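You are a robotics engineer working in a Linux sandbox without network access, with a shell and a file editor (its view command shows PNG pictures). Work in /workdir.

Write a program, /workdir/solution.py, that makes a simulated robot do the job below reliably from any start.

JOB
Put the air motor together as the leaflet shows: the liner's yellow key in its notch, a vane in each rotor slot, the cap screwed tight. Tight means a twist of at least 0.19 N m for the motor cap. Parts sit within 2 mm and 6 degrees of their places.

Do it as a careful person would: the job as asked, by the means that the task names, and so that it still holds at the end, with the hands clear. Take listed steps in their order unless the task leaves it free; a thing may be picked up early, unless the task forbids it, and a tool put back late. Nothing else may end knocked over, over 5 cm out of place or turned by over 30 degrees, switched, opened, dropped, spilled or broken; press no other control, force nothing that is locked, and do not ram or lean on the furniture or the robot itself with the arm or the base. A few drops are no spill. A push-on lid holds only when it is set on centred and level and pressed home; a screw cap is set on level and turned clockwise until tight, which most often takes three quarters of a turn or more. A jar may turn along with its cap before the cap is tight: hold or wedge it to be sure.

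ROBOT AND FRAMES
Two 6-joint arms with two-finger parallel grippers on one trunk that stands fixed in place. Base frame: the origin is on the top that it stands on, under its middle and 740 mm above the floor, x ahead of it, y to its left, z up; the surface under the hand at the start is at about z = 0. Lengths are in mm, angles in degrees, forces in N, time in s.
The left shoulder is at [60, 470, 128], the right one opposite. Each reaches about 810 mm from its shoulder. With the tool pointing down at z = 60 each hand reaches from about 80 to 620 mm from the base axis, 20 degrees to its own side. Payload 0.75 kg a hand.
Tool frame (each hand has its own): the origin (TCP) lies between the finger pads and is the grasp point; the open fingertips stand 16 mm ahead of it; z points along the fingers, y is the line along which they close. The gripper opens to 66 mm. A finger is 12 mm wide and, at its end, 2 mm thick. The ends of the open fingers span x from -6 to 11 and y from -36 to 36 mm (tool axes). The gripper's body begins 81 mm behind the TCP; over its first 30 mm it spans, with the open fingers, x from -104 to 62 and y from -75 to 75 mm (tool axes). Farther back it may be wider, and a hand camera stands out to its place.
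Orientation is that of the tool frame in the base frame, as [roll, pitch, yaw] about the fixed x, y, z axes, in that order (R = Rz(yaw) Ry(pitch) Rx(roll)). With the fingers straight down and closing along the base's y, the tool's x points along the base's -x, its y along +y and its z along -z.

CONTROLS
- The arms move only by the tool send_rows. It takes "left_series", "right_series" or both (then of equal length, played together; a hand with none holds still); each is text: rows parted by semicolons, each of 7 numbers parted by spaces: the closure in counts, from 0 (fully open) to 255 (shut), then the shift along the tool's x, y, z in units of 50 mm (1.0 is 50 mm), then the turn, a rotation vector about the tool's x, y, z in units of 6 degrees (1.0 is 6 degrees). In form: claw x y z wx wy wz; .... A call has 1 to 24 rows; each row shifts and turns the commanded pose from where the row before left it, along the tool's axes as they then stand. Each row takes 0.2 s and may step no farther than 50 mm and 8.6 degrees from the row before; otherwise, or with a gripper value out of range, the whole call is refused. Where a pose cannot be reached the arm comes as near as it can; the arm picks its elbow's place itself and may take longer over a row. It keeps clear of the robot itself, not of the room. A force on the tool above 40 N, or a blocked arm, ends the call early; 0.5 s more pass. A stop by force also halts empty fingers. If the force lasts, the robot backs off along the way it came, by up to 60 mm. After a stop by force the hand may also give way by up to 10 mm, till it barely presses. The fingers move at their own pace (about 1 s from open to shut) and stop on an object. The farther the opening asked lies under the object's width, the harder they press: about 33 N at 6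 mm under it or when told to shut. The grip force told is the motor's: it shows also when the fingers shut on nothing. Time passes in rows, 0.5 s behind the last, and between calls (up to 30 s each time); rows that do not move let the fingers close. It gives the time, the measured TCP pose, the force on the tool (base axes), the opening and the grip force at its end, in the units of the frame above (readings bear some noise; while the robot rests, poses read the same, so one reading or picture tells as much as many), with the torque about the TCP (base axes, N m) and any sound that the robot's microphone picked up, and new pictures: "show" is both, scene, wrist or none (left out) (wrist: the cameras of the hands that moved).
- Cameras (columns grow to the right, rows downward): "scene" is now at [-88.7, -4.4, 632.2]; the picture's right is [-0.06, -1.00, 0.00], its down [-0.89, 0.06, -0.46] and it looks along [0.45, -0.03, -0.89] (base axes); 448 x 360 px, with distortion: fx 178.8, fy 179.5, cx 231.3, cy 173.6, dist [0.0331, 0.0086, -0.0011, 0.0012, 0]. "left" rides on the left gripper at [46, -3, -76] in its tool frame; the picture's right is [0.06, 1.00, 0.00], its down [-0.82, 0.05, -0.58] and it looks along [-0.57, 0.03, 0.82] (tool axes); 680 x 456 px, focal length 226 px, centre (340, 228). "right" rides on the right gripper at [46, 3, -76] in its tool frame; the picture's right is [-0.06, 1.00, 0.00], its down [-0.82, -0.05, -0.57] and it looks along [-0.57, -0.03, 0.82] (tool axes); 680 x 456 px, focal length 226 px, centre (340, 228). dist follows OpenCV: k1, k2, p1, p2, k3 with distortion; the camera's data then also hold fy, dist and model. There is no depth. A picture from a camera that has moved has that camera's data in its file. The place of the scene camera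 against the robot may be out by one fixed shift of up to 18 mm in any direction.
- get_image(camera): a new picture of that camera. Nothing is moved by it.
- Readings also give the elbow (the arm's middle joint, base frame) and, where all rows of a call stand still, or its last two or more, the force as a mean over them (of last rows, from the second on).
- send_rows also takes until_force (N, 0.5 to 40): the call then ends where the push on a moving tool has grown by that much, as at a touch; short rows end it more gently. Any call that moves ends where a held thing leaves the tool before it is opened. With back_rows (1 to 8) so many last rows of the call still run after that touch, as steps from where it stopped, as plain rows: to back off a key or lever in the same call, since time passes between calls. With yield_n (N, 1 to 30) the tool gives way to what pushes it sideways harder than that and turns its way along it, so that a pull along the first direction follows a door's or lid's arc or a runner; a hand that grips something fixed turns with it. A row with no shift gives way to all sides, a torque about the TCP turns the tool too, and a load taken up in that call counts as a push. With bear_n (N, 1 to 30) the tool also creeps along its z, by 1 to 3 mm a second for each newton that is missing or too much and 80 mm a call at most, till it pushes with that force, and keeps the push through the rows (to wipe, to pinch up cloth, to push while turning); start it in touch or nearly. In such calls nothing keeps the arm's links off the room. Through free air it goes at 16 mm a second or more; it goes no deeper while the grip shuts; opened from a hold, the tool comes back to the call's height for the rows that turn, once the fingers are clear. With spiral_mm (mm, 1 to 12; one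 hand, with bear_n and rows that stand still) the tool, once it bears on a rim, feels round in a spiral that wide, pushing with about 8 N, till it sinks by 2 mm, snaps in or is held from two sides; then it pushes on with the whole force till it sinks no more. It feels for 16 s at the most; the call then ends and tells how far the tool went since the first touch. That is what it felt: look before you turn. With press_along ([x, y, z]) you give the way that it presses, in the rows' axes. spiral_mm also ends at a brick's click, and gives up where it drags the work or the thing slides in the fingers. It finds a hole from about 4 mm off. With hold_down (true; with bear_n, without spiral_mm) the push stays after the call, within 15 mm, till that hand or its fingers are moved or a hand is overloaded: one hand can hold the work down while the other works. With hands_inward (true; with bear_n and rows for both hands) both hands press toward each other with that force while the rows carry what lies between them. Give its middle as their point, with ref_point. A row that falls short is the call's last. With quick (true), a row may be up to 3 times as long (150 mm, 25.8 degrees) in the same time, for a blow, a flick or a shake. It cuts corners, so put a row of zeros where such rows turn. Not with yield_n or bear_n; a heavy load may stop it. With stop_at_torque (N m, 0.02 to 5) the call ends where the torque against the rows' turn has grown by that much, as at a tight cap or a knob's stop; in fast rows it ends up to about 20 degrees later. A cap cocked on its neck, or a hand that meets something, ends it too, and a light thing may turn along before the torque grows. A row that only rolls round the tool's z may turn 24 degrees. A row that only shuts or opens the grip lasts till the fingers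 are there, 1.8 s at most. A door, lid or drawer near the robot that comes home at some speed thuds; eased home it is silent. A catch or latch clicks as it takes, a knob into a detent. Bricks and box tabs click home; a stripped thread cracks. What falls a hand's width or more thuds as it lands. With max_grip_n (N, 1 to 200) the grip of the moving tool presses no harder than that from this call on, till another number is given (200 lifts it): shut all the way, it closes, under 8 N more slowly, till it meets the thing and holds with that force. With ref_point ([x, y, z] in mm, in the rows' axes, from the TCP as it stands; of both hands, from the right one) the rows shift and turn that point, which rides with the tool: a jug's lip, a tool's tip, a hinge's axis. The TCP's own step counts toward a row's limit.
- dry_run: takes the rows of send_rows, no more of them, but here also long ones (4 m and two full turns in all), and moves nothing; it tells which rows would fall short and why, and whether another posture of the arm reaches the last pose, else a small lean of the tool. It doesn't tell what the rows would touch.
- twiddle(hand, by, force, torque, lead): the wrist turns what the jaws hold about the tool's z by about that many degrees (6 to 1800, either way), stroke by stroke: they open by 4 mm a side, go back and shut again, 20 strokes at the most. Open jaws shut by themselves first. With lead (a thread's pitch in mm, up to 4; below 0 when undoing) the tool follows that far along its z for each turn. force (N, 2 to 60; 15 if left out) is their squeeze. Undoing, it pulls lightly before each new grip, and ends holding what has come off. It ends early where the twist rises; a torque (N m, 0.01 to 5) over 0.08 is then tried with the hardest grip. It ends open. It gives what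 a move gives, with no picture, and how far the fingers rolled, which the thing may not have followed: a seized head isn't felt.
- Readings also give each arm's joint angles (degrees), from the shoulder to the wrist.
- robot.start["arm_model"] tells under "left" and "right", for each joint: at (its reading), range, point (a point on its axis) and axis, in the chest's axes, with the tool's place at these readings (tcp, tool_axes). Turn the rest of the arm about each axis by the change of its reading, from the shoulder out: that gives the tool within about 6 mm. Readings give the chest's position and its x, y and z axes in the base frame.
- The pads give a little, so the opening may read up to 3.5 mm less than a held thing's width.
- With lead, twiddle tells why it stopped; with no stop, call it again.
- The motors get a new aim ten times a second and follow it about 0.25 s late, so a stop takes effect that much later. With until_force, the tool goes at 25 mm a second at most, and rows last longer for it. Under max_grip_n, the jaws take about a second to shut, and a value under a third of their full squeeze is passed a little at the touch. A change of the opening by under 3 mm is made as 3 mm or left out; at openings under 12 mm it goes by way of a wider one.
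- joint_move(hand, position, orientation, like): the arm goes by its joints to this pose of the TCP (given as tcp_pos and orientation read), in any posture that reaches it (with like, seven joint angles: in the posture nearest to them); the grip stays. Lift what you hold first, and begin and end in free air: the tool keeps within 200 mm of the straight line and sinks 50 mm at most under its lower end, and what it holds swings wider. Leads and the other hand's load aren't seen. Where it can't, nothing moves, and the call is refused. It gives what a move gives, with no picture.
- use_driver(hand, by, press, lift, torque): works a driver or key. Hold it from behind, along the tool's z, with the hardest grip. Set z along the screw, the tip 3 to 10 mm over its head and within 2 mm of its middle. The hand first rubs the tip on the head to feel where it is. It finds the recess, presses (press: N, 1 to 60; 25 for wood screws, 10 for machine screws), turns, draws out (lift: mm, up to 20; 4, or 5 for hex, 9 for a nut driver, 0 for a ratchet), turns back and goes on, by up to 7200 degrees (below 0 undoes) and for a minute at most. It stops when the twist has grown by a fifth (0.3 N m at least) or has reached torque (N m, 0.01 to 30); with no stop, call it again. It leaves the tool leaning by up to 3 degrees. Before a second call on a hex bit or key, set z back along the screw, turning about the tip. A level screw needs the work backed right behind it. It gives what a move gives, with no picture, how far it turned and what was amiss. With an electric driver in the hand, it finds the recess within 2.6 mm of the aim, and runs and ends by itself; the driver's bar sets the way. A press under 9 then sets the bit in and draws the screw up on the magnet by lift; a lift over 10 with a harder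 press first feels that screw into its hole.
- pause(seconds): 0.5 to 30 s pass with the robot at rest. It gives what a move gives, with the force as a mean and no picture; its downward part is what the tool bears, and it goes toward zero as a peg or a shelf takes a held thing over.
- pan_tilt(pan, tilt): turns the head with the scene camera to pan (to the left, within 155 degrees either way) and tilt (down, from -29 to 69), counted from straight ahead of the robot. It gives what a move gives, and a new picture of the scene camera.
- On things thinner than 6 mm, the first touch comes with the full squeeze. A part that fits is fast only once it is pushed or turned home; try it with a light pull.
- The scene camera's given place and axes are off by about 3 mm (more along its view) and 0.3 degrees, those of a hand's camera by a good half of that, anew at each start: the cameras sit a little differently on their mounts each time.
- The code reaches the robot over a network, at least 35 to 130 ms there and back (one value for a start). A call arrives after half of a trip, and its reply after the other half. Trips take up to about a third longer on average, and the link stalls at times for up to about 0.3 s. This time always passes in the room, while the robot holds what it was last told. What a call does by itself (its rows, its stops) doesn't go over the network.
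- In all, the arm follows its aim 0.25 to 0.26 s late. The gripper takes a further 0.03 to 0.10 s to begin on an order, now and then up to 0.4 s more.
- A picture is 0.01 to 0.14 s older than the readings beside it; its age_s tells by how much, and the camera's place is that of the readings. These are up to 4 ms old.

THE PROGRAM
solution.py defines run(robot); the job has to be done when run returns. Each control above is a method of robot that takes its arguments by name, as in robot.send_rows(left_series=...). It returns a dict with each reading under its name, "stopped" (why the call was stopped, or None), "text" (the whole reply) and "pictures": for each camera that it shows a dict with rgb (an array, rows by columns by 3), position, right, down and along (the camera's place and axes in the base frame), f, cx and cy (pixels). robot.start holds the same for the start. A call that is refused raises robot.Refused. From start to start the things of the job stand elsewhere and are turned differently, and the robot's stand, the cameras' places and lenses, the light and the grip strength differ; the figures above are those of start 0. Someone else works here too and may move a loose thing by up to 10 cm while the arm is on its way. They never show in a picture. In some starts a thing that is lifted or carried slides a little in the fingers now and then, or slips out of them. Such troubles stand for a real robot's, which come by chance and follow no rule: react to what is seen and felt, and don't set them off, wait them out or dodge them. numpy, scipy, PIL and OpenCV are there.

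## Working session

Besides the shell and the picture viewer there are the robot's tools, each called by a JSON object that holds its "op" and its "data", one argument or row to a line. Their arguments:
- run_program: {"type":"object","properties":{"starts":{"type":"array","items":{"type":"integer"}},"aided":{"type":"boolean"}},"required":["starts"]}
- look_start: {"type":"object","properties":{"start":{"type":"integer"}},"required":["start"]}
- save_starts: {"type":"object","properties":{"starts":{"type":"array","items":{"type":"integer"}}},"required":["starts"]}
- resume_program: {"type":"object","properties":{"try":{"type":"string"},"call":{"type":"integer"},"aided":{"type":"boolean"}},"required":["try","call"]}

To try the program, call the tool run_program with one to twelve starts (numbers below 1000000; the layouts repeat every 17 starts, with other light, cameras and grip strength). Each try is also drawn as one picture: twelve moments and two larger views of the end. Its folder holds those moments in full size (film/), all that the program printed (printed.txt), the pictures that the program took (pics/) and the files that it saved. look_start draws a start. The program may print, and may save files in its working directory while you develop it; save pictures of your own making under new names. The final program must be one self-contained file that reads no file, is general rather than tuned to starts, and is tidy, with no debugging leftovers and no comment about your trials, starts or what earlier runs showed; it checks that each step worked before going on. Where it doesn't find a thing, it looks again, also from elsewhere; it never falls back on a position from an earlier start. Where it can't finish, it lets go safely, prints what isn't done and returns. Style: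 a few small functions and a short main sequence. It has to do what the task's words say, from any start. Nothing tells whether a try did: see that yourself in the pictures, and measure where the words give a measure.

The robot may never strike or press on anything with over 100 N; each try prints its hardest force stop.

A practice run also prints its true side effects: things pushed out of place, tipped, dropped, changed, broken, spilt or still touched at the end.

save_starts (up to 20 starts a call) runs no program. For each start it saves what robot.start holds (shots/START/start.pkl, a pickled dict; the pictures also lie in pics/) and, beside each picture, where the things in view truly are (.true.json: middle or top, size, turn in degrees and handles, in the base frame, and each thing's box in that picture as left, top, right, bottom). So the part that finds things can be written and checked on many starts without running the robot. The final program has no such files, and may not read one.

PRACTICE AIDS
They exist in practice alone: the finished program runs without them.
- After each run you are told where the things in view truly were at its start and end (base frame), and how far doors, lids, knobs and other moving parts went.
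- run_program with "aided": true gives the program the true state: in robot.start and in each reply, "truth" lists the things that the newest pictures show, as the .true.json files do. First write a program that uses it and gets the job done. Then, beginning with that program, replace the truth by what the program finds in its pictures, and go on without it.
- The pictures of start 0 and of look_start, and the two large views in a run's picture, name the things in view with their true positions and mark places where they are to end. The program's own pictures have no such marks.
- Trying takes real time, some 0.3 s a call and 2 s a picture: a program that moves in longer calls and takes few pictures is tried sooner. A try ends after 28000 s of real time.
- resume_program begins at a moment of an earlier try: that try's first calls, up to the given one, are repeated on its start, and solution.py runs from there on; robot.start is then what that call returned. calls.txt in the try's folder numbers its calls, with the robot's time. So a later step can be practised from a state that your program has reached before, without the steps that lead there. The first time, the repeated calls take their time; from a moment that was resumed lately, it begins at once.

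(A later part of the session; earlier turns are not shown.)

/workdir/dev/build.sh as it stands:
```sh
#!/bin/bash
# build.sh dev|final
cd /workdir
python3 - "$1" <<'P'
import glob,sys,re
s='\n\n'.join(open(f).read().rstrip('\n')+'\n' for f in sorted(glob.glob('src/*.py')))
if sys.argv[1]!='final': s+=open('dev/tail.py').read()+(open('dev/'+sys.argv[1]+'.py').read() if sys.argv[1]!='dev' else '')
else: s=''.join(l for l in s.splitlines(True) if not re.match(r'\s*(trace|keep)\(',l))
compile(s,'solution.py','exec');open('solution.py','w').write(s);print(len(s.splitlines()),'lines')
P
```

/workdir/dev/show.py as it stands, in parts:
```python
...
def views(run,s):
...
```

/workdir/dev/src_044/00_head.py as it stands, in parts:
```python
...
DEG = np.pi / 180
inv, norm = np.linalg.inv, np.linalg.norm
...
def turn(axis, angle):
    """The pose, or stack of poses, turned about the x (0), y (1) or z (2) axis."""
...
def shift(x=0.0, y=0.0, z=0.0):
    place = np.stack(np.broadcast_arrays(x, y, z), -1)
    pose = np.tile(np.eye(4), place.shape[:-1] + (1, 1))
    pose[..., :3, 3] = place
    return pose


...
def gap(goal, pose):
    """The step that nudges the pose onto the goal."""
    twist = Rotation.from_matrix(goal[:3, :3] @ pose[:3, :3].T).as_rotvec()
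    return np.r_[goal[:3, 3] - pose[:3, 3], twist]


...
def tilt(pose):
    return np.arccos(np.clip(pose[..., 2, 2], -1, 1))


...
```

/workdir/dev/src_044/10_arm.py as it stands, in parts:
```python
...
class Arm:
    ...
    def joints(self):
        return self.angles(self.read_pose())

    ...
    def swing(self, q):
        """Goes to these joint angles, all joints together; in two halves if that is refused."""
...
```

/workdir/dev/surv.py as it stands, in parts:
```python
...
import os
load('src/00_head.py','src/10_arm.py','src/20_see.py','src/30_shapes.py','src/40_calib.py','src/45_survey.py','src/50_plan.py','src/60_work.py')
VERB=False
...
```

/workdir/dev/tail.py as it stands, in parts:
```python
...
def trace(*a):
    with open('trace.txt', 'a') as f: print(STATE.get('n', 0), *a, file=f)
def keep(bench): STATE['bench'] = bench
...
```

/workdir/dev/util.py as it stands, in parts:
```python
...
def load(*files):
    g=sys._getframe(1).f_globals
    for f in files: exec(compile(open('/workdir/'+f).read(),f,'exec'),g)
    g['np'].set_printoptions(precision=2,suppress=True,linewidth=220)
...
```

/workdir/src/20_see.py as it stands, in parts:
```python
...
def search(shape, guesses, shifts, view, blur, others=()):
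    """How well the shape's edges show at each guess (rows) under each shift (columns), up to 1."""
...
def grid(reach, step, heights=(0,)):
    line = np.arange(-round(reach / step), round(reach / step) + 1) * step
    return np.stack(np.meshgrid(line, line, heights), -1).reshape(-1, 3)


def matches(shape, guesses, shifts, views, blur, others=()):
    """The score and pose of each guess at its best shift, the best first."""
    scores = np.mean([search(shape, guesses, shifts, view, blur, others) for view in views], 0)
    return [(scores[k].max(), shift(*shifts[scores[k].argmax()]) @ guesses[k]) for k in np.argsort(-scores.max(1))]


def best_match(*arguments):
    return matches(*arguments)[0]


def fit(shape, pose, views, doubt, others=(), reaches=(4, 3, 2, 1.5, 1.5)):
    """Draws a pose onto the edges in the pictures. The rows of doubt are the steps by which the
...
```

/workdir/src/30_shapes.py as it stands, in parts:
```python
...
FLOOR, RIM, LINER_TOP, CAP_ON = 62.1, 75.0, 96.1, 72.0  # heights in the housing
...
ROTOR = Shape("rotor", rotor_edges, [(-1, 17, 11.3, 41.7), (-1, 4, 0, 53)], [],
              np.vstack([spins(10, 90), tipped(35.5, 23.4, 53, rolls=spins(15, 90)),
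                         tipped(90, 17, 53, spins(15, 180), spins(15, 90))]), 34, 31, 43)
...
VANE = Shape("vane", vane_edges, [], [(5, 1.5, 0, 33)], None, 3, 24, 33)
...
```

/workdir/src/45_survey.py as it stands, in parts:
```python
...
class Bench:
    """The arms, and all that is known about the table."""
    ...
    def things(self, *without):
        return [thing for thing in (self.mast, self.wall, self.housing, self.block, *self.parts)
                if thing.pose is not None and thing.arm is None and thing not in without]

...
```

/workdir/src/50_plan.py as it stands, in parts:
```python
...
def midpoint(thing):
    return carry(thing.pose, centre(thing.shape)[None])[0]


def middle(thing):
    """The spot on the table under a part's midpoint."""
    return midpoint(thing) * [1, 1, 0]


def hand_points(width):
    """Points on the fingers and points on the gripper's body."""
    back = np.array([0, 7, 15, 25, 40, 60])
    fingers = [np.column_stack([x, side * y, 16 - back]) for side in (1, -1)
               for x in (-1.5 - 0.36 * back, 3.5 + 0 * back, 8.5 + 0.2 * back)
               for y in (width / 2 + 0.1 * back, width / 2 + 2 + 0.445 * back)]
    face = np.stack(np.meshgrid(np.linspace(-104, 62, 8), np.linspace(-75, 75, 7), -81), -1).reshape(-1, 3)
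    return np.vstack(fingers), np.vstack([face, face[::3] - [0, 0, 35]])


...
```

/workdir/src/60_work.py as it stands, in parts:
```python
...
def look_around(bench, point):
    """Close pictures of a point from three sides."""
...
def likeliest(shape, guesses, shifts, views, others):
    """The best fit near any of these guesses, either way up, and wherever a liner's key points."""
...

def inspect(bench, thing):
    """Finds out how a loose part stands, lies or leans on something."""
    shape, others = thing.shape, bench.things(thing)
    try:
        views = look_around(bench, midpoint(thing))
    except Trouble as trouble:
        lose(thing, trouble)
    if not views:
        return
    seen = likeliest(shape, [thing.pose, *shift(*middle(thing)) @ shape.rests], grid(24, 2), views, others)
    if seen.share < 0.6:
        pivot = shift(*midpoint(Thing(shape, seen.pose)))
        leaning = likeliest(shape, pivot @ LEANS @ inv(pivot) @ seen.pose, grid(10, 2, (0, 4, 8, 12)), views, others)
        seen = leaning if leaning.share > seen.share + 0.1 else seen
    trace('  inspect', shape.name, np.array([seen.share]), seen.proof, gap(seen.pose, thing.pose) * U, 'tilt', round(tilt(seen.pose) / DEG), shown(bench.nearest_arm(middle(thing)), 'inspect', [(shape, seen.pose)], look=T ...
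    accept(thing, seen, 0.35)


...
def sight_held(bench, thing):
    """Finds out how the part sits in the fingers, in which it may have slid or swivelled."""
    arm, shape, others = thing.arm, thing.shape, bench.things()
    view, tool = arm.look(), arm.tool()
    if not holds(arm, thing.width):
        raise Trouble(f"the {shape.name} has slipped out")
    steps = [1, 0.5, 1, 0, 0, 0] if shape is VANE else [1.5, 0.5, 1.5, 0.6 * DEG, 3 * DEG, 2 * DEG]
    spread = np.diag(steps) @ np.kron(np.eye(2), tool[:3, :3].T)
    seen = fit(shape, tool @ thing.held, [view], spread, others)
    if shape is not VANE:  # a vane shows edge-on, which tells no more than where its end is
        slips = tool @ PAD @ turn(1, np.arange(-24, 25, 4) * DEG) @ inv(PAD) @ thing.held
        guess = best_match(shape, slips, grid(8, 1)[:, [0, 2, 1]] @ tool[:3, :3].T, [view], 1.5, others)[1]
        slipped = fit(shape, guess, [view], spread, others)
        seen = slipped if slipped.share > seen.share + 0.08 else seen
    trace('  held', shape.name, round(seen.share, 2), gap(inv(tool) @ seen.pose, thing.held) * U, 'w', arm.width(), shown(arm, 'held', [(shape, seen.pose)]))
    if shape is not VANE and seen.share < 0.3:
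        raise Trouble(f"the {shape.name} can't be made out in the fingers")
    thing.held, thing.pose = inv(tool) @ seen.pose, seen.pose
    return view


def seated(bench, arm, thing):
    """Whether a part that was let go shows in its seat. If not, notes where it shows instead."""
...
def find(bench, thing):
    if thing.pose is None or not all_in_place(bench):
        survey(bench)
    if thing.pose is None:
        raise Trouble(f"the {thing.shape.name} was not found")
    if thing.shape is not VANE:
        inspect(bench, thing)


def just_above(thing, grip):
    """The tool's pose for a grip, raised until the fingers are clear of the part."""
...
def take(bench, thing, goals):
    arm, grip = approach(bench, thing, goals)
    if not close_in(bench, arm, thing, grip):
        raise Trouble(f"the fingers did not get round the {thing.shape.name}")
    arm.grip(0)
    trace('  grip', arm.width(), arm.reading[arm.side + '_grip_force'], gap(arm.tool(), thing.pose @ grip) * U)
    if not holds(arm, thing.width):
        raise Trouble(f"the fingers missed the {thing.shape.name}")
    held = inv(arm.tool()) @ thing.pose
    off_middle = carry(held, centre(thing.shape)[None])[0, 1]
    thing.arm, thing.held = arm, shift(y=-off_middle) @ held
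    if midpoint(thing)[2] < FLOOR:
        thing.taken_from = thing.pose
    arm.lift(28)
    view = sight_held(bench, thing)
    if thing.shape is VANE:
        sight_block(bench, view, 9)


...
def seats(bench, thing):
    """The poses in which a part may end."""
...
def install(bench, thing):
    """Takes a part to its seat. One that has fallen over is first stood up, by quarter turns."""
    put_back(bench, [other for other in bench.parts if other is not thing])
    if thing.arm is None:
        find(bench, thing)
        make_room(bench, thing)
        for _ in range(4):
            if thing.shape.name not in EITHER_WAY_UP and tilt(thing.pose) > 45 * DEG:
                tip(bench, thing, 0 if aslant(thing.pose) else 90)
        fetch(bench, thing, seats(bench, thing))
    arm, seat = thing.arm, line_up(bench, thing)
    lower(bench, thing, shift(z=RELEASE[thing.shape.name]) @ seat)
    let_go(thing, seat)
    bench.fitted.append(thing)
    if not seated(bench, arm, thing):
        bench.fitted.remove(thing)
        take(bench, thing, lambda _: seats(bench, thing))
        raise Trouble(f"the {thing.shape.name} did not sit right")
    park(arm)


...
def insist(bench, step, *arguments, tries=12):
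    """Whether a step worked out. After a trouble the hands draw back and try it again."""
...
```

View /workdir/view/a.png

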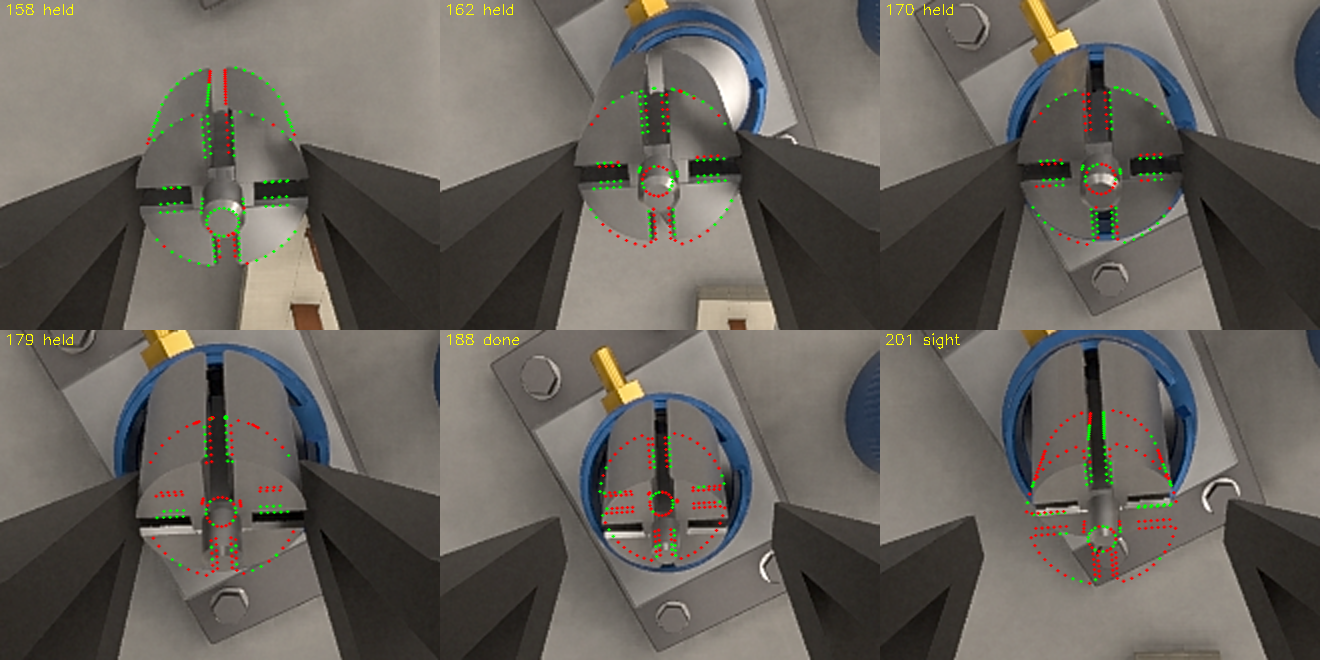

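```bash
cd /workdir; python3 - <<'P'
import glob,re,numpy as np
n=0
for f in sorted(glob.glob('runs/0[34][0-9]_start*/trace.txt')):
    if int(f[5:8])<33: continue
    for l in open(f):
        m=re.match(r'(\d+)\s+held (rotor|liner|end plate|cap) ([\d.]+) \[(.*?)\] w ([\d.]+) (.*)',l)
        if m:
            n+=1;g=np.array(m[4].split(),float)
            if np.abs(g[:3]).max()>4.5 or abs(g[4])>6: print(f[5:17],m[1],m[2],m[3],g.round(1),m[6])
print(n)
P
nproc
```

```text
035_start143 183 liner 0.33 [-1.9  0.4 -0.3  0.2 -7.6  1.8] T[386, -172, 43] y119 t0
035_start143 187 liner 0.53 [ 1.2  0.4  4.9 -0.2 12.3  2.4] T[341, -70, 170] y-91 t7
035_start176 165 liner 0.83 [-0.4  0.   5.8 -0.2 -3.1  0.6] T[296, -68, 149] y-90 t4
036_start143 243 liner 0.76 [ 4.  -0.3 -1.7  0.3 10.  -1.4] T[345, -49, 99] y-89 t9
036_start180 580 end plate 0.87 [ 2.3  0.  -4.4  0.2 22.4 -0.4] T[250, 3, 108] y16 t22
036_start180 585 end plate 0.93 [ 0.7 -0.  -5.7 -0.3 -1.3  0.7] T[249, 2, 108] y20 t21
036_start181 121 rotor 0.72 [ 6.4  0.  -3.1  0.1 10.7  0.5] T[247, 51, 88] y158 t9
036_start181 126 rotor 0.8 [ 3.3 -0.3 -3.7  0.6  7.4  0.5] T[249, 46, 86] y158 t16
036_start181 710 end plate 0.88 [ 2.5 -0.   4.6 -0.   8.5  0.1] T[245, 53, 109] y141 t9
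036_start181 727 end plate 0.84 [ 0.4 -0.1 -1.6 -0.  18.6  0.2] T[245, 53, 107] y142 t19
036_start181 732 end plate 0.93 [ -1.    0.1  -3.3  -0.  -17.8   0.9] T[244, 52, 101] y141 t0
036_start182 234 liner 0.75 [ 3.6  0.1 -5.2 -0.3 13.5  1.5] T[245, 2, 87] y-91 t13
036_start182 239 liner 0.74 [ 2.6  0.  -7.3 -0.1 -0.4  1.1] T[245, 2, 87] y-92 t13
036_start182 686 end plate 0.97 [ 2.6 -0.  -2.3 -0.1 24.3  0.1] T[247, 6, 108] y149 t23
036_start184 330 liner 0.75 [-3.1  0.1 -8.6  0.7  0.9 -1.2] T[245, 55, 112] y-88 t2
037_start180 148 rotor 0.71 [ 5.9  0.4 -2.2 -0.7  9.6  1.3] T[233, 11, 147] y-107 t10
037_start180 275 liner 0.63 [ 1.9  0.2 -8.8 -0.1  6.   1.9] T[243, -2, 93] y-93 t2
037_start180 833 cap 0.34 [  1.8  -0.3   3.6  -0.3 -10.1  -0.5] T[243, 0, 123] y-6 t5
037_start183 108 rotor 0.86 [ 3.1  0.4 -5.1 -0.5  4.6  0.7] T[346, 48, 80] y72 t5
037_start183 189 liner 0.46 [ 7.2  0.3 -9.6 -0.  17.8  0.9] T[346, 51, 87] y-95 t16
037_start185 117 rotor 0.78 [-2.1  0.2 -7.7 -0.4 -0.2  0.4] T[245, -95, 89] y160 t2
037_start185 293 liner 0.35 [  1.1   0.3 -10.2   0.   18.7   1.8] T[244, -100, 90] y-92 t12
037_start186 171 rotor 0.26 [-0.1  0.3 13.3  0.3 12.3  0.1] T[123, -223, 40] y3 t89
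037_start186 666 end plate 0.89 [ 0.8 -0.  -1.1  0.4  6.4 -0.6] T[292, -94, 110] y-73 t5
037_start187 113 rotor 0.53 [ 3.  -0.4 -0.6  0.2  8.3 -0.7] T[343, -49, 89] y169 t9
037_start187 245 liner 0.21 [ 7.5 -0.   4.9 -0.1  2.6 -0.4] T[337, -72, 186] y-89 t30
038_start189 887 end plate 0.85 [-0.9  0.   0.1 -0.  -7.7 -0.1] T[51, -48, 29] y-38 t167
038_start189 891 end plate 0.75 [ -5.4  -0.    3.    0.  -34.5   0.1] T[295, -16, 163] y-51 t143
040_start218 168 liner 0.81 [-2.4  0.   5.6 -0.1 -7.8  0.2] T[253, 30, 165] y-90 t7
040_start218 206 liner 0.55 [ 8.2  0.  -7.2 -0.1 19.   0.5] T[246, 50, 86] y-90 t10
040_start218 230 liner 0.9 [ -8.4  -0.1   6.4   0.4 -17.9  -0. ] T[257, 32, 167] y-90 t17
042_start229 1085 cap 0.37 [ 3.5 -0.3  4.5  0.   6.4 -0.4] T[332, -348, 61] y118 t89
043_start235 95 rotor 0.77 [-0.9 -0.2  4.8  0.4 -0.9 -0.1] T[232, 58, 140] y152 t0
047_start259 162 rotor 0.59 [-13.6  -0.1   6.2  -0.1 -16.1  -0.2] T[200, -113, 129] y-24 t2
1380
2
```

```bash
cd /workdir; cat > dev/heldtest.py <<'P'
from show import *
import re,random
def collect():
    out=[]
    for d in sorted(glob.glob('runs/04[0-7]_start*/log.pkl')):
        run,s=d[5:8],d.split('start')[1].split('/')[0]
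        if run=='046': continue
        H,V=views(run,s);tl={}
        for l in open(d[:-7]+'trace.txt'):
            m=re.match(r'(\d+)\s+held (rotor|liner|end plate|cap) ([\d.]+) .* t(\d+)',l)
            if m: tl[int(m[1])]=float(m[3]),int(m[4])
        for v in V:
            if v.name=='held' and v.n in tl and v.items[0][0] is not VANE:
                sh,p=v.items[0];t=tilt(p)/DEG
                if tl[v.n][0]>=.55 and min(abs(t-tl[v.n][1]),abs(180-t-tl[v.n][1]))<3.5: out.append((run,s,v.n,sh.name))
    return out
def candidates(shape,v,held,others):
    tool=v.tool;spread=np.diag([1.5,0.5,1.5,0.6*DEG,3*DEG,2*DEG])@np.kron(np.eye(2),tool[:3,:3].T)
    plain=fit(shape,tool@held,[v],spread,others)
    slips=tool@PAD@turn(1,np.arange(-24,25,4)*DEG)@inv(PAD)@held
    sc=search(shape,slips,G:=grid(8,1)[:,[0,2,1]]@tool[:3,:3].T,v,1.5,others)
    fs=[fit(shape,shift(*G[sc[k].argmax()])@slips[k],[v],spread,others) for k in range(len(slips))]
    return plain,sc.max(1),fs
PAD=shift(3.5,0,15)
if __name__=='__main__':
    part=int(sys.argv[1]);rng=np.random.default_rng(part);L=collect();random.Random(1).shuffle(L)
    L=sorted([x for n in ('rotor','liner','end plate','cap') for x in [y for y in L if y[3]==n][:130 if n in('rotor','liner') else 60]])
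    keys=sorted({x[:2] for x in L})[part::2];res=[]
    for k in keys:
        H,V=views(*k)
        for v in V:
            if v.name=='held' and (*k,v.n,v.items[0][0].name) in L:
                sh,p=v.items[0];true=inv(v.tool)@p;others=[t for t in v.things if norm(t[1]-p)>8]
                for rep in range(2):
                    prior=shift(rng.uniform(-3,3),0,rng.uniform(-7,2))@PAD@turn(1,rep*rng.uniform(-14,14)*DEG)@inv(PAD)@true
                    plain,sc,fs=candidates(sh,v,prior,others)
                    res.append((k,v.n,sh.name,sc,[(f.share,f.proof,*gap(inv(v.tool)@f.pose,true)) for f in [plain,*fs]]))
    pickle.dump(res,open(f'/tmp/held{part}.pkl','wb'));print(len(res))
P
cat > /tmp/x.py <<'P'
import sys;sys.path.insert(0,'/workdir/dev')
from heldtest import *
H,V=views('047','259');h=[v for v in V if v.name=='held'];a=[v for v in h if v.n==158][0];v=[v for v in h if v.n==162][0]
held=inv(a.tool)@a.items[0][1];t=time.time();plain,sc,fs=candidates(ROTOR,v,held,[t for t in v.things if t[0] is not ROTOR]);print(time.time()-t)
for s,f in zip([0,*sc],[plain,*fs]): print(round(s,2),round(f.share,2),f.proof,gap(inv(v.tool)@f.pose,held)*[1,1,1,57.3,57.3,57.3])
P
python3 /tmp/x.py; (OMP_NUM_THREADS=1 python3 dev/heldtest.py 0 > /tmp/h0.txt 2>&1 &) ; OMP_NUM_THREADS=1 timeout 560 python3 dev/heldtest.py 1; cat /tmp/h0.txt
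```

```text
0.34431982040405273
0 0.47 -10 [ 0.34 -0.07 -0.1   0.16 -0.26  0.3 ]
0.36 0.45 -10 [-17.68  -0.01   1.3   -0.05 -23.86  -0.64]
0.39 0.53 12 [-15.15  -0.06   4.25  -0.07 -19.03  -0.47]
0.43 0.59 30 [-13.65  -0.06   6.17  -0.11 -16.12  -0.18]
0.26 0.5 1 [ -9.83  -0.29   6.1    0.16 -11.34  -0.41]
0.27 0.55 22 [-6.55 -0.15  6.28  0.03 -7.21 -0.53]
0.31 0.74 98 [ 0.05 -0.04  3.98 -0.01  0.1   0.26]
0.35 0.72 93 [ 0.22 -0.08  3.96  0.03  0.34  0.27]
0.36 0.61 48 [ 1.85 -0.13  3.15  0.13  1.95  0.4 ]
0.29 0.56 27 [ 3.52 -0.16  2.46  0.22  3.75  0.46]
0.23 0.48 -4 [ 6.7  -0.17  1.11  0.3   7.64  0.4 ]
0.22 0.32 -59 [15.42  0.18 -5.91 -0.13 15.29  0.11]
0.2 0.32 -58 [16.61  0.27 -3.98 -0.08 19.66  0.74]
0.2 0.24 -85 [20.92  0.12 -6.21  0.01 23.61 -0.54]
386
374
```

```bash
cd /workdir; cat > /tmp/ev.py <<'P'
import pickle,numpy as np
R=pickle.load(open('/tmp/held0.pkl','rb'))+pickle.load(open('/tmp/held1.pkl','rb'))
def bad(f): return abs(f[6])>np.radians(4) or np.hypot(f[2],f[4])>3
def cur(sc,F):
    s=F[1+sc.argmax()];return s if s[0]>F[0][0]+.08 else F[0]
def mk(sel,key,bonus):
    def g(sc,F):
        s=max([F[1+k] for k in sel(sc)],key=lambda f:f[key]);return s if s[key]>F[0][key]+bonus else F[0]
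    return g
rules={'current':cur}
for nm,sel in dict(top3=lambda sc:np.argsort(-sc)[:3],top5=lambda sc:np.argsort(-sc)[:5],all=lambda sc:range(13),even=lambda sc:range(0,13,2)).items():
    rules[nm+' share']=mk(sel,0,.08);rules[nm+' share.04']=mk(sel,0,.04);rules[nm+' proof']=mk(sel,1,20)
for nm,g in rules.items():
    print(f'{nm:16}',{n:f'{sum(bad(g(r[3],r[4])) for r in R if r[2]==n)}/{sum(r[2]==n for r in R)}' for n in ('rotor','liner','end plate','cap')})
g=rules['all proof']
for r in R:
    f=g(r[3],r[4])
    if bad(f): print(r[:3],np.round(f[:5],2),round(np.degrees(f[6]),1))
P
python3 /tmp/ev.py | cut -c1-150 | head -50
```

```text
current          {'rotor': '62/260', 'liner': '20/260', 'end plate': '1/120', 'cap': '10/120'}
top3 share       {'rotor': '24/260', 'liner': '10/260', 'end plate': '0/120', 'cap': '2/120'}
top3 share.04    {'rotor': '28/260', 'liner': '10/260', 'end plate': '0/120', 'cap': '2/120'}
top3 proof       {'rotor': '25/260', 'liner': '10/260', 'end plate': '0/120', 'cap': '2/120'}
top5 share       {'rotor': '10/260', 'liner': '5/260', 'end plate': '0/120', 'cap': '2/120'}
top5 share.04    {'rotor': '10/260', 'liner': '5/260', 'end plate': '0/120', 'cap': '2/120'}
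top5 proof       {'rotor': '10/260', 'liner': '5/260', 'end plate': '0/120', 'cap': '2/120'}
all share        {'rotor': '1/260', 'liner': '4/260', 'end plate': '0/120', 'cap': '2/120'}
all share.04     {'rotor': '0/260', 'liner': '5/260', 'end plate': '0/120', 'cap': '2/120'}
all proof        {'rotor': '1/260', 'liner': '4/260', 'end plate': '0/120', 'cap': '1/120'}
even share       {'rotor': '2/260', 'liner': '6/260', 'end plate': '0/120', 'cap': '2/120'}
even share.04    {'rotor': '2/260', 'liner': '6/260', 'end plate': '0/120', 'cap': '2/120'}
even proof       {'rotor': '2/260', 'liner': '6/260', 'end plate': '0/120', 'cap': '1/120'}
(('042', '227'), 534, 'liner') [ 0.83 52.   -0.11  0.09  0.16] -6.6
(('042', '229'), 349, 'rotor') [ 5.9e-01  2.9e+01  1.0e-02 -1.0e-02 -1.0e-02] -8.2
(('042', '229'), 496, 'liner') [ 8.7e-01  5.9e+01  4.0e-02 -2.0e-02 -1.5e-01] -20.0
(('042', '229'), 1002, 'cap') [ 7.7e-01  4.8e+01 -9.0e-02 -1.0e-02 -1.0e-02] -20.0
(('042', '228'), 599, 'liner') [ 8.6e-01  5.3e+01  1.4e-01  2.0e-02 -2.9e-01] -8.0
(('042', '228'), 599, 'liner') [ 8.1e-01  4.6e+01  1.1e-01 -1.0e-02 -2.1e-01] 8.7
```

```bash
cd /workdir; python3 - <<'P'
def sub(f,a,b):
    s=open(f).read();assert s.count(a)==1,(f,a);open(f,'w').write(s.replace(a,b))
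sub('src/60_work.py','''        guess = best_match(shape, slips, grid(8, 1)[:, [0, 2, 1]] @ tool[:3, :3].T, [view], 1.5, others)[1]
        slipped = fit(shape, guess, [view], spread, others)
        seen = slipped if slipped.share > seen.share + 0.08 else seen
''','''        guesses = matches(shape, slips, grid(8, 1)[:, [0, 2, 1]] @ tool[:3, :3].T, [view], 1.5, others)
        slipped = max((fit(shape, guess, [view], spread, others) for _, guess in guesses), key=lambda one: one.proof)
        seen = slipped if slipped.proof > seen.proof + 20 else seen
''')
import glob,re
for f in sorted(glob.glob('runs/0[234][0-9]_start*/trace.txt')):
    if int(f[5:8])<26: continue
    L=[l.strip() for l in open(f)]
    for i,l in enumerate(L):
        if 'TROUBLE' in l and ('left the tool' in l or 'slipped out' in l):
            prev=[x for x in L[:i] if re.search(r'held |gate|SAB',x)][-1];k=[x for x in L[:i] if re.search(r' grip ',x)][-1]
            print(f[5:17],'grip@',k.split()[0],'drop@',l.split()[0],'|',re.sub(r'\[.*?\] w','',prev)[:70])
P
```

```text
026_start104 grip@ 460 drop@ 471 | 469   held end plate 0.92  45.0 T[373, -282, 37] y-155 t1
026_start104 grip@ 522 drop@ 532 | 471 TROUBLE the right arm was stopped: stopped (right hand): the held 
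026_start106 grip@ 542 drop@ 549 | 491   gate [-0.06  0.36  0.1   0.41 -0.    0.17] q [ 70.35  10.    97.
027_start112 grip@ 149 drop@ 161 | 158   held end plate 0.91  45.0 T[315, -284, 52] y-60 t90
027_start116 grip@ 154 drop@ 165 | 164   held end plate 0.93  45.1 T[372, -304, 55] y119 t89
031_start119 grip@ 575 drop@ 584 | 522 SAB over
031_start129 grip@ 330 drop@ 337 | 308 SAB liner 180
031_start129 grip@ 734 drop@ 743 | 741   held liner 0.89  45.3 T[222, 378, 48] y-153 t1
031_start132 grip@ 80 drop@ 96 | 94   held end plate 0.97  45.2 T[188, -177, 90] y-31 t89Traceback (most recent call last):
  File "<stdin>", line 16, in <module>
IndexError: list index out of range
```

```bash
cd /workdir; python3 - <<'P'
import glob,re
for f in sorted(glob.glob('runs/0[34][0-9]_start*/trace.txt')):
    if int(f[5:8])<32: continue
    L=[l.strip() for l in open(f)]
    for i,l in enumerate(L):
        if 'TROUBLE' in l and ('left the tool' in l or 'slipped out' in l):
            k=[j for j in range(i) if ' grip ' in L[j]][-1];prev=([x for x in L[k:i] if re.search(r'held |gate|SAB',x)] or ['-'])[-1]
            print(f[5:17],int(l.split()[0])-int(L[k].split()[0]),re.sub(r'\[.*?\] w','',prev)[4:50],end=' || ')
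P
```

```text
034_start136 10  || 034_start152 8   held cap 0.8  58.2 T[301, -347, 54] y172 t1 || 036_start181 9  || 038_start189 9   held liner 0.94  45.5 T[173, -272, 46] y147  || 038_start189 16   held end plate 0.75  44.9 T[295, -16, 163] y || 040_start211 10  held rotor 0.86  33.6 T[407, 225, 57] y56 t1 || 040_start215 12   held liner 0.82  45.3 T[335, -28, 47] y65 t0 || 040_start218 8  || 041_start219 6  || 041_start223 10   held cap 0.82  58.1 T[254, -105, 54] y-137 t || 041_start223 10  || 042_start228 12   held rotor 0.56  33.5 T[135, -188, 45] y0 t9 || 043_start242 7  || 045_start243 11   held end plate 0.92  45.1 T[181, -73, 30] y- || 047_start258 9   held liner 0.85  45.1 T[423, 27, 44] y101 t0 || 047_start260 7   held liner 0.86  45.3 T[200, -358, 46] y-84  || 047_start260 13   held liner 0.53  45.6 T[351, -354, 53] y-180 || 
```

```bash
cd /workdir; python3 - <<'P'
def sub(f,a,b):
    s=open(f).read();assert s.count(a)==1,(f,a);open(f,'w').write(s.replace(a,b))
sub('src/60_work.py','''    seen = likeliest(shape, [thing.pose, *shift(*middle(thing)) @ shape.rests], grid(24, 2), views, others)
''','''    rests = shift(*middle(thing)) @ shape.rests if on_table(thing) else []
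    seen = likeliest(shape, [thing.pose, *rests], grid(24, 2), views, others)
''')
sub('src/60_work.py','''    if midpoint(thing)[2] < FLOOR:
        thing.taken_from''','''    if on_table(thing):
        thing.taken_from''')
sub('src/50_plan.py','''def hand_points(width):''','''def on_table(thing):
    return midpoint(thing)[2] < FLOOR


def hand_points(width):''')
sub('src/60_work.py','''    shape, others = thing.shape, bench.things(thing)
    try:
        views = look_around(bench, midpoint(thing))
''','''    shape, others = thing.shape, bench.things(thing)
    try:
        views = [] if shape is VANE else look_around(bench, midpoint(thing))
''')
sub('src/60_work.py','''    if thing.shape is not VANE:
        inspect(bench, thing)


def just_above''','''    inspect(bench, thing)


def just_above''')
sub('src/60_work.py','''        bench.fitted.remove(thing)
''','''        bench.fitted.remove(thing)
        inspect(bench, thing)
''')
P
cat > dev/res.py <<'P'


# ---- resume from a logged state (development only)
def _run(robot):
    start, log, H, cal = pickle.load(open('/workdir/runs/047_start259/log.pkl', 'rb'))
    now = robot.start; robot.start = start
    bench = Bench(robot); keep(bench)
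    for A, c in zip(bench.arms, cal):
        A.bias, A.mount = c; A.reading = now; A.aim = A.joints()
    e = [e for e in log if e[5] == 188][-1]; vanes = list(bench.vanes)
    for k, p in e[4]:
        t = vanes.pop(0) if k == 'vane' else {t.shape.name: t for t in (bench.mast, bench.wall, bench.housing, bench.block, *bench.parts)}[k]; t.pose = p
    bench.scene_offset = np.zeros(3); thing = bench.rotor; thing.width = 34; thing.taken_from = shift(244, -2, 0)
    arm = bench.arms[1]; arm.claw = 78
    arm.swing(arm.aim)
    print(seated(bench, arm, thing))
    inspect(bench, thing)
    take(bench, thing, lambda _: seats(bench, thing))
    for step in [(install, bench.rotor)]:
        print(step[0].__name__, insist(bench, *step))
P
dev/build.sh res
```

```text
1530 lines
```

{"op": "resume_program", "data": {
  "try": "047_start259",
  "call": 188,
  "aided": true
}}

```text
start 259: the program ran to its end; ended at 448 s after 141 calls; force stops 0; side effects: none; picture: runs/048_start259/film.png
truly, at the start (base frame, mm): slotted rotor middle [244.0, -9.0, 27.0], turned -23.0 degrees; rotor vane middle [283.0, 151.0, 21.0], turned -28.0 degrees; rotor vane middle [266.0, 119.0, 21.0], turned -28.0 degrees; rotor vane middle [249.0, 88.0, 21.0], turned -28.0 degrees; rotor vane middle [232.0, 56.0, 21.0], turned -28.0 degrees; cylinder liner middle [305.0, -244.0, 17.0], turned -145.0 degrees; brass end plate middle [372.0, -40.0, 5.0], turned 87.0 degrees; motor cap middle [85.0, -75.0, 22.0], turned 102.0 degrees; vane block middle [273.0, 133.0, 8.0], turned -118.0 degrees; leaflet middle [538.0, 8.0, 133.0], turned -84.0 degrees; notebook middle [525.0, 380.0, 7.0], turned -84.0 degrees
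truly, at the end (base frame, mm): slotted rotor middle [195.0, -100.0, 79.0], turned -38.0 degrees; rotor vane middle [283.0, 151.0, 21.0], turned -28.0 degrees; rotor vane middle [266.0, 119.0, 21.0], turned -28.0 degrees; rotor vane middle [249.0, 88.0, 21.0], turned -28.0 degrees; rotor vane middle [232.0, 56.0, 21.0], turned -28.0 degrees; cylinder liner middle [305.0, -244.0, 17.0], turned -145.0 degrees; brass end plate middle [372.0, -40.0, 5.0], turned 87.0 degrees; motor cap middle [85.0, -75.0, 22.0], turned 102.0 degrees; notebook middle [525.0, 380.0, 7.0], turned -84.0 degrees; vane block middle [273.0, 133.0, 8.0], turned -118.0 degrees; torch middle [565.0, -570.0, 22.0], turned -105.0 degrees
False
install True
```

```bash
cd /workdir; grep -v -E "ease|other|slack|lift" runs/048_start259/trace.txt | cut -c1-170 | head -50
```

```text
2   housing 0.68 [ 0.35 -0.12  0.11 -0.   -0.   -0.06]
2  done rotor 0.23 height 11.0 T[194, -102, 85] y-25 t37
7   around 0 
11   around -110 
15   around 110 
15    fits [0.3] [-266]
15    fits [0.85 0.46 0.41 0.84 0.37 0.34] [509, -64, -119, 498, -171, -207]
16   inspect rotor [0.85] 509 [ -8.55 -17.12  -0.54 -33.18  15.31  -0.6 ] tilt 37 T[194, -102, 85] y-25 t37
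16  plan rotor 1.58 right lean -17 q [69.69 23.17 84.27  0.86 88.4   2.22]
21   sight rotor 0.85 [ 0.05 -0.05  0.43 -0.07  0.03  0.12] T[194, -102, 85] y-25 t37
21  plan rotor 1.22 right lean -22 q [69.55 26.84 79.47  1.13 94.59  2.02]
29   sight rotor 0.88 [ 0.1  -0.23  0.34 -0.91 -0.24 -0.48] T[194, -102, 85] y-25 t37
29   above [ 0.19  0.3  -0.01 -0.46 -0.14 -0.53]
38   grip 33.1 32.8 [-1.05 -0.12 -0.6   0.45  0.13  0.49]
48   held rotor 0.87 [-0.36 -0.44 -0.21  0.37  0.22 -0.64] w 33.1 T[194, -100, 116] y-24 t37
75 in place [0.93 0.93 0.94 0.74]
79   around 0 
83   around -110 
87   around 110 
87    fits [0.89 0.89 0.3  0.89 0.89 0.33] [551, 551, -254, 547, 550, -240]
88   inspect rotor [0.89] 551 [ 1.94  0.7   2.41 -0.07 -0.1   0.38] tilt 0 T[460, -393, 27] y-89 t0
88  plan rotor 0.5 right lean 0 q [ 11.12  17.67 102.19  -0.49  59.39  -6.56]
93   sight rotor 0.74 [-0.15  0.25 -0.03  0.11  0.05  0.2 ] T[460, -393, 27] y-89 t0
93  plan rotor 0.13 right lean 0 q [ 11.09  17.67 102.19  -0.35  59.42  -6.86]
101   sight rotor 0.76 [ 0.06 -0.11  0.32 -0.04  0.    0.03] T[460, -393, 27] y-89 t0
101   above [ 0.49 -0.08  1.4   0.17 -0.33  0.35]
107   grip 33.5 32.7 [ 0.1   0.46 -0.71 -0.11  0.45  0.14]
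115   held rotor 0.71 [-0.24 -0.09  0.21  0.05  0.14 -0.24] w 33.5 T[463, -393, 55] y-88 t0
119   held rotor 0.75 [-0.06 -0.27  0.04  0.32 -0.03  0.42] w 33.5 T[201, -113, 133] y-38 t1
119   housing 0.78 [-0.52  0.11 -0.37  0.   -0.    0.02]
126   held rotor 0.88 [ 0.04 -0.03 -0.02  0.02  0.05 -0.25] w 33.5 T[195, -100, 92] y-38 t0
126   gate [ 0.5   0.32 -0.84  0.64  0.03 -0.48] q [70.4  11.41 98.4  -0.21 70.39  1.17]
139   housing 0.82 [ 0.13 -0.07 -0.02  0.01 -0.    0.05]
139   rotor 0.83 [-0.36  0.29  0.03 -0.03 -0.02  0.74]
139  done rotor 0.78 height -0.5 T[195, -100, 79] y-38 t0
141 end 106 robot 94
```

```bash
cd /workdir; cat > dev/heldtest2.py <<'P'
from heldtest import *
part=int(sys.argv[1]);rng=np.random.default_rng(part);n=0;ch=0
for d in sorted(glob.glob('runs/04[0-7]_start*/log.pkl'))[part::2]:
    run,s=d[5:8],d.split('start')[1].split('/')[0]
    if run=='046': continue
    H,V=views(run,s);tl={}
    for l in open(d[:-7]+'trace.txt'):
        m=re.match(r'(\d+)\s+held (rotor|liner|end plate|cap) ([\d.]+) .* t(\d+)',l)
        if m: tl[int(m[1])]=int(m[4])
    for v in V:
        if v.name=='held' and v.items[0][0] is not VANE:
            sh,p=v.items[0];true=inv(v.tool)@p;others=[t for t in v.things if norm(t[1]-p)>8]
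            plain,sc,fs=candidates(sh,v,shift(*rng.normal(0,.4,3)*[1,.3,1])@true,others);b=max(fs,key=lambda f:f.proof);n+=1
            g=gap(inv(v.tool)@b.pose,inv(v.tool)@plain.pose)
            if b.proof>plain.proof+20 and (norm(g[:3])>1.2 or norm(g[3:])>2*DEG): print(run,s,v.n,sh.name,round(plain.share,2),round(b.share,2),plain.proof,b.proof,(g*[1,1,1,57.3,57.3,57.3]).round(1),'tilt',round(tilt(plain.pose)/DEG),round(tilt(b.pose)/DEG),'true',tl.get(v.n))
print(n)
P
(OMP_NUM_THREADS=1 python3 dev/heldtest2.py 0 > /tmp/h0.txt 2>&1 &) ; OMP_NUM_THREADS=1 timeout 560 python3 dev/heldtest2.py 1; sleep 20; cat /tmp/h0.txt
```

```text
368
047 259 162 rotor 0.58 0.74 26 101 [14.2 -0.  -2.4  0.2 16.7  0.6] tilt 14 3 true 2
047 259 170 rotor 0.56 0.81 21 128 [13.9 -0.  -2.4 -0.1 16.3  0.1] tilt 0 17 true 17
047 259 179 rotor 0.34 0.46 -57 -8 [-14.4   0.1   2.4  -0.1 -10.2  -0. ] tilt 0 10 true 36
350
```

```bash
cd /workdir; grep -n "TROUBLE" runs/047_start261/trace.txt; n=$(grep -n "vane does not" runs/047_start261/trace.txt | cut -d: -f1); sed -n "$((n-38)),$((n+26))p" runs/047_start261/trace.txt | cut -c1-140 | grep -v -E "housing|block|slack"; grep -c "vane does not\|vane did not" runs/04[0-7]*/trace.txt | grep -v ":0"; grep -l WIGGLE runs/04[0-7]*/trace.txt | wc -l
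```

```text
75:97 TROUBLE SAB dropped
155:236 TROUBLE SAB dropped
404:562 TROUBLE the vane does not go in
454:647 TROUBLE SAB dropped
535:779 TROUBLE SAB dropped
524   sight vane 0.91 [-1.54 -0.46 -0.1   0.2  -0.01  0.13] T[294, 258, 21] y34 t0 T[306, 241, 8] y-56 t0
524  plan vane 1.77 left lean 15 q [-51.65   2.2  126.86  17.6   50.5  -96.66]
526    ease [  0.5    6.28 -17.51] push 0.0 [0.2, -0.9, 5.4]
527    ease [  0.11   4.33 -12.37] push -0.6 [0.6, -2.0, 5.6]
528    ease [ 0.11  1.97 -8.04] push -0.4 [0.9, -1.3, 3.6]
529    ease [-0.31  0.62 -3.11] push -0.9 [0.2, -3.0, 5.0]
530    ease [-0.8  -0.26 -0.79] push -1.2 [0.8, -1.2, 4.9]
531   sight vane 0.88 [ 0.45  0.23 -0.14  0.   -0.17  0.  ] T[294, 258, 21] y34 t0 T[306, 241, 8] y-56 t0
531   above [-0.01 -0.06 -0.89  0.22 -0.57  0.1 ]
531    ease [  0.15   0.   -15.88] push 0.0 [-1.1, -1.7, 4.3]
532    ease [  0.17  -0.66 -11.38] push -0.2 [0.9, -0.1, 4.2]
533    ease [-0.41  0.13 -8.01] push 0.7 [1.0, -0.7, 3.9]
534    ease [-0.21 -0.08 -3.06] push 0.2 [1.4, -1.6, 4.4]
535    ease [-0.41 -0.05 -0.34] push -0.5 [1.1, -1.4, 3.7]
536   grip 2.0 33.0 [ 0.27  0.22 -0.25  0.26  0.31  0.09]
543    lift [ 2.37 -1.75 31.5  -0.47 -0.51  0.4 ]
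544   held vane 0.75 [-0.73  0.24 -0.09 -0.    0.   -0.  ] w 2.0 T[297, 256, 52] y36 t1 T[307, 239, 8] y-56 t0
548   held vane 0.94 [ 0.61  0.18  0.25 -0.    0.    0.  ] w 2.0 T[274, -45, 171] y-100 t2 T[307, 239, 8] y-56 t0
548   rotor 0.81 [ 0.41  0.38  0.04 -0.01 -0.01 -0.1 ]
550    ease [  6.97  -3.23 -18.94] push 0.0 [1.3, -2.8, 5.1]
551    ease [  5.68  -3.47 -13.95] push -0.4 [2.1, -5.1, 4.5]
552    ease [ 4.06 -3.42 -7.37] push -2.1 [-2.3, 6.1, 0.0]
553    ease [ 2.62 -1.96 -1.34] push -1.8 [-2.6, 3.9, 1.3]
554    ease [ 0.86 -1.05  2.47] push -2.2 [-4.0, 7.2, 1.0]
555   held vane 0.78 [-0.06  0.18 -0.   -0.    0.    0.  ] w 2.0 T[292, -59, 113] y-101 t2 T[307, 239, 8] y-56 t0
555   gate [ 0.97 -0.83  2.94 -1.14 -0.42  0.03] q [-63.01  39.47  49.17 -10.87  79.42  41.42]
555    ease [  0.97  -0.83 -18.46] push 0.0 [-4.7, 7.2, 0.1]
556    ease [ -1.     0.92 -17.62] push 3.3 [0.5, -1.2, 3.5]
557    ease [ -1.32   2.84 -17.18] push 7.1 [5.3, -10.4, 15.2]
558    ease [ -1.49   3.06 -17.15] push 11.4 [4.9, -8.7, 18.5]
559   WIGGLE T[294, -62, 112] y-101 t2 T[307, 239, 8] y-56 t0
560    ease [ -1.44   3.44 -17.01] push 0.0 [1.6, -3.7, 15.4]
561    ease [ -1.49   2.56 -16.92] push 4.8 [5.3, -9.5, 20.3]
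562   held vane 0.68 [-0.03 -0.62 -0.01  0.   -0.    0.  ] w 2.0 T[294, -62, 112] y-100 t2 T[307, 239, 8] y-56 t0
562 TROUBLE the vane does not go in
573    lift [-1.84  3.64  7.63  3.33  1.24 -0.63]
578   held vane 0.94 [ 0.15  0.4   0.15 -0.    0.   -0.  ] w 2.0 T[275, -44, 172] y-102 t2 T[307, 239, 8] y-56 t0
578   rotor 0.77 [-0.21  0.01  0.07 -0.01 -0.   -0.14]
580    ease [  6.61  -4.19 -19.44] push 0.0 [-0.8, -1.2, 3.8]
581    ease [  4.94  -2.94 -14.35] push -0.5 [1.4, -3.1, 4.6]
582    ease [  3.63  -2.44 -10.74] push 0.3 [0.9, -1.8, 3.4]
583    ease [ 1.93 -1.52 -4.94] push -0.9 [-0.4, -0.5, 3.7]
584    ease [ 1.3  -0.9  -1.04] push -1.2 [-2.4, 3.5, 2.1]
585   held vane 0.65 [ 0.13  0.3  -0.03  0.   -0.    0.  ] w 2.0 T[291, -59, 117] y-102 t2 T[307, 239, 8] y-56 t0
585   gate [ 1.05 -0.59 -0.34 -1.2  -0.21  0.28] q [-63.13  39.67  48.14 -10.7   80.26  41.61]
585    ease [  1.05  -0.59 -21.74] push 0.0 [-2.5, 4.9, 2.3]
586    ease [ -0.02  -0.06 -17.63] push 0.3 [1.3, -4.8, 5.2]
587    ease [  0.27   0.75 -15.45] push 2.0 [4.7, -10.2, 7.5]
588    ease [  0.2    0.97 -10.86] push 1.9 [1.8, -7.0, 4.7]
589    ease [ 0.04  0.99 -6.06] push 1.7 [2.2, -4.7, 5.5]
590    ease [ 0.18  0.82 -0.66] push 0.4 [2.8, -7.6, 5.0]
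601    lift [ 0.93 -0.69 47.27 -1.23 -0.47 -0.21]
602   rotor 0.68 [ 0.28 -0.07  0.16  0.   -0.   -0.46]
602  done vane 0.72 height -2.0 T[292, -63, 79] y-102 t3 T[307, 239, 8] y-56 t0
605 in place [0.91 0.94 0.93]
609   around 0 
613   around -110 
runs/040_start207/trace.txt:1
runs/041_start226/trace.txt:1
runs/047_start261/trace.txt:1
10
```

```bash
cd /workdir; python3 - <<'P'
import glob,re,numpy as np
n=0;sh=[]
for f in sorted(glob.glob('runs/0[34][0-9]_start*/trace.txt')):
    if int(f[5:8])<35: continue
    for l in open(f):
        m=re.match(r'(\d+)\s+held (vane) ([\d.]+) \[(.*?)\] w ([\d.]+) (.*)',l)
        if m:
            n+=1;g=np.array(m[4].split(),float);sh.append(float(m[3]))
            if np.abs(g[:3]).max()>2 or float(m[3])<.3: print(f[5:17],m[1],m[3],g[:3].round(1),m[6][:30])
print(n,np.percentile(sh,[1,10,50]))
P
dev/build.sh final; python3 -m pyflakes solution.py 2>&1 | head; awk 'length>121' solution.py; cp solution.py dev/final_049.py; cp -r src dev/src_049; diff dev/final_044.py solution.py | grep -c '^[<>]'
```

```text
036_start143 354 0.0 [0. 0. 0.] T[355, -54, 99] y-12 t1 T[236,
036_start182 415 0.25 [ 0.  0. -0.] T[250, 10, 97] y-121 t1 T[183,
036_start184 494 0.0 [0. 0. 0.] T[239, 42, 99] y-118 t1 T[124,
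037_start180 516 0.02 [-0. -0. -0.] T[249, 10, 94] y-105 t1 T[115,
037_start183 368 0.0 [ 0. -0. -0.] T[348, 64, 91] y-112 t2 T[295,
037_start183 425 0.0 [-0. -0. -0.] T[333, 54, 93] y-17 t1 T[296, 
037_start185 561 0.0 [ 0. -0.  0.] T[90, 79, 51] y-24 t0 T[130, 1
037_start185 565 0.0 [-0.  0. -0.] T[259, -122, 157] y143 t2 T[13
037_start185 573 0.0 [-0.  0. -0.] T[255, -108, 115] y142 t1 T[13
037_start185 617 0.23 [ 0.3 -0.2  0.2] T[106, 112, 46] y-25 t1 T[129,
037_start188 379 0.0 [0. 0. 0.] T[341, 41, 94] y-109 t1 T[258,
041_start219 729 0.0 [ 0. -0. -0.] T[92, 79, 48] y-25 t0 T[129, 1
041_start219 733 0.0 [ 0. -0. -0.] T[232, -78, 169] y68 t2 T[129,
041_start219 741 0.0 [-0. -0.  0.] T[251, -88, 114] y68 t1 T[129,
043_start236 331 0.0 [0. 0. 0.] T[91, 79, 51] y-25 t1 T[129, 1
043_start236 335 0.0 [ 0. -0. -0.] T[234, -110, 157] y-18 t2 T[12
043_start236 343 0.0 [ 0. -0.  0.] T[233, -96, 115] y-19 t1 T[129
947 [0.   0.72 0.9 ]
1443 lines
python3.13: No module named pyflakes
76
```

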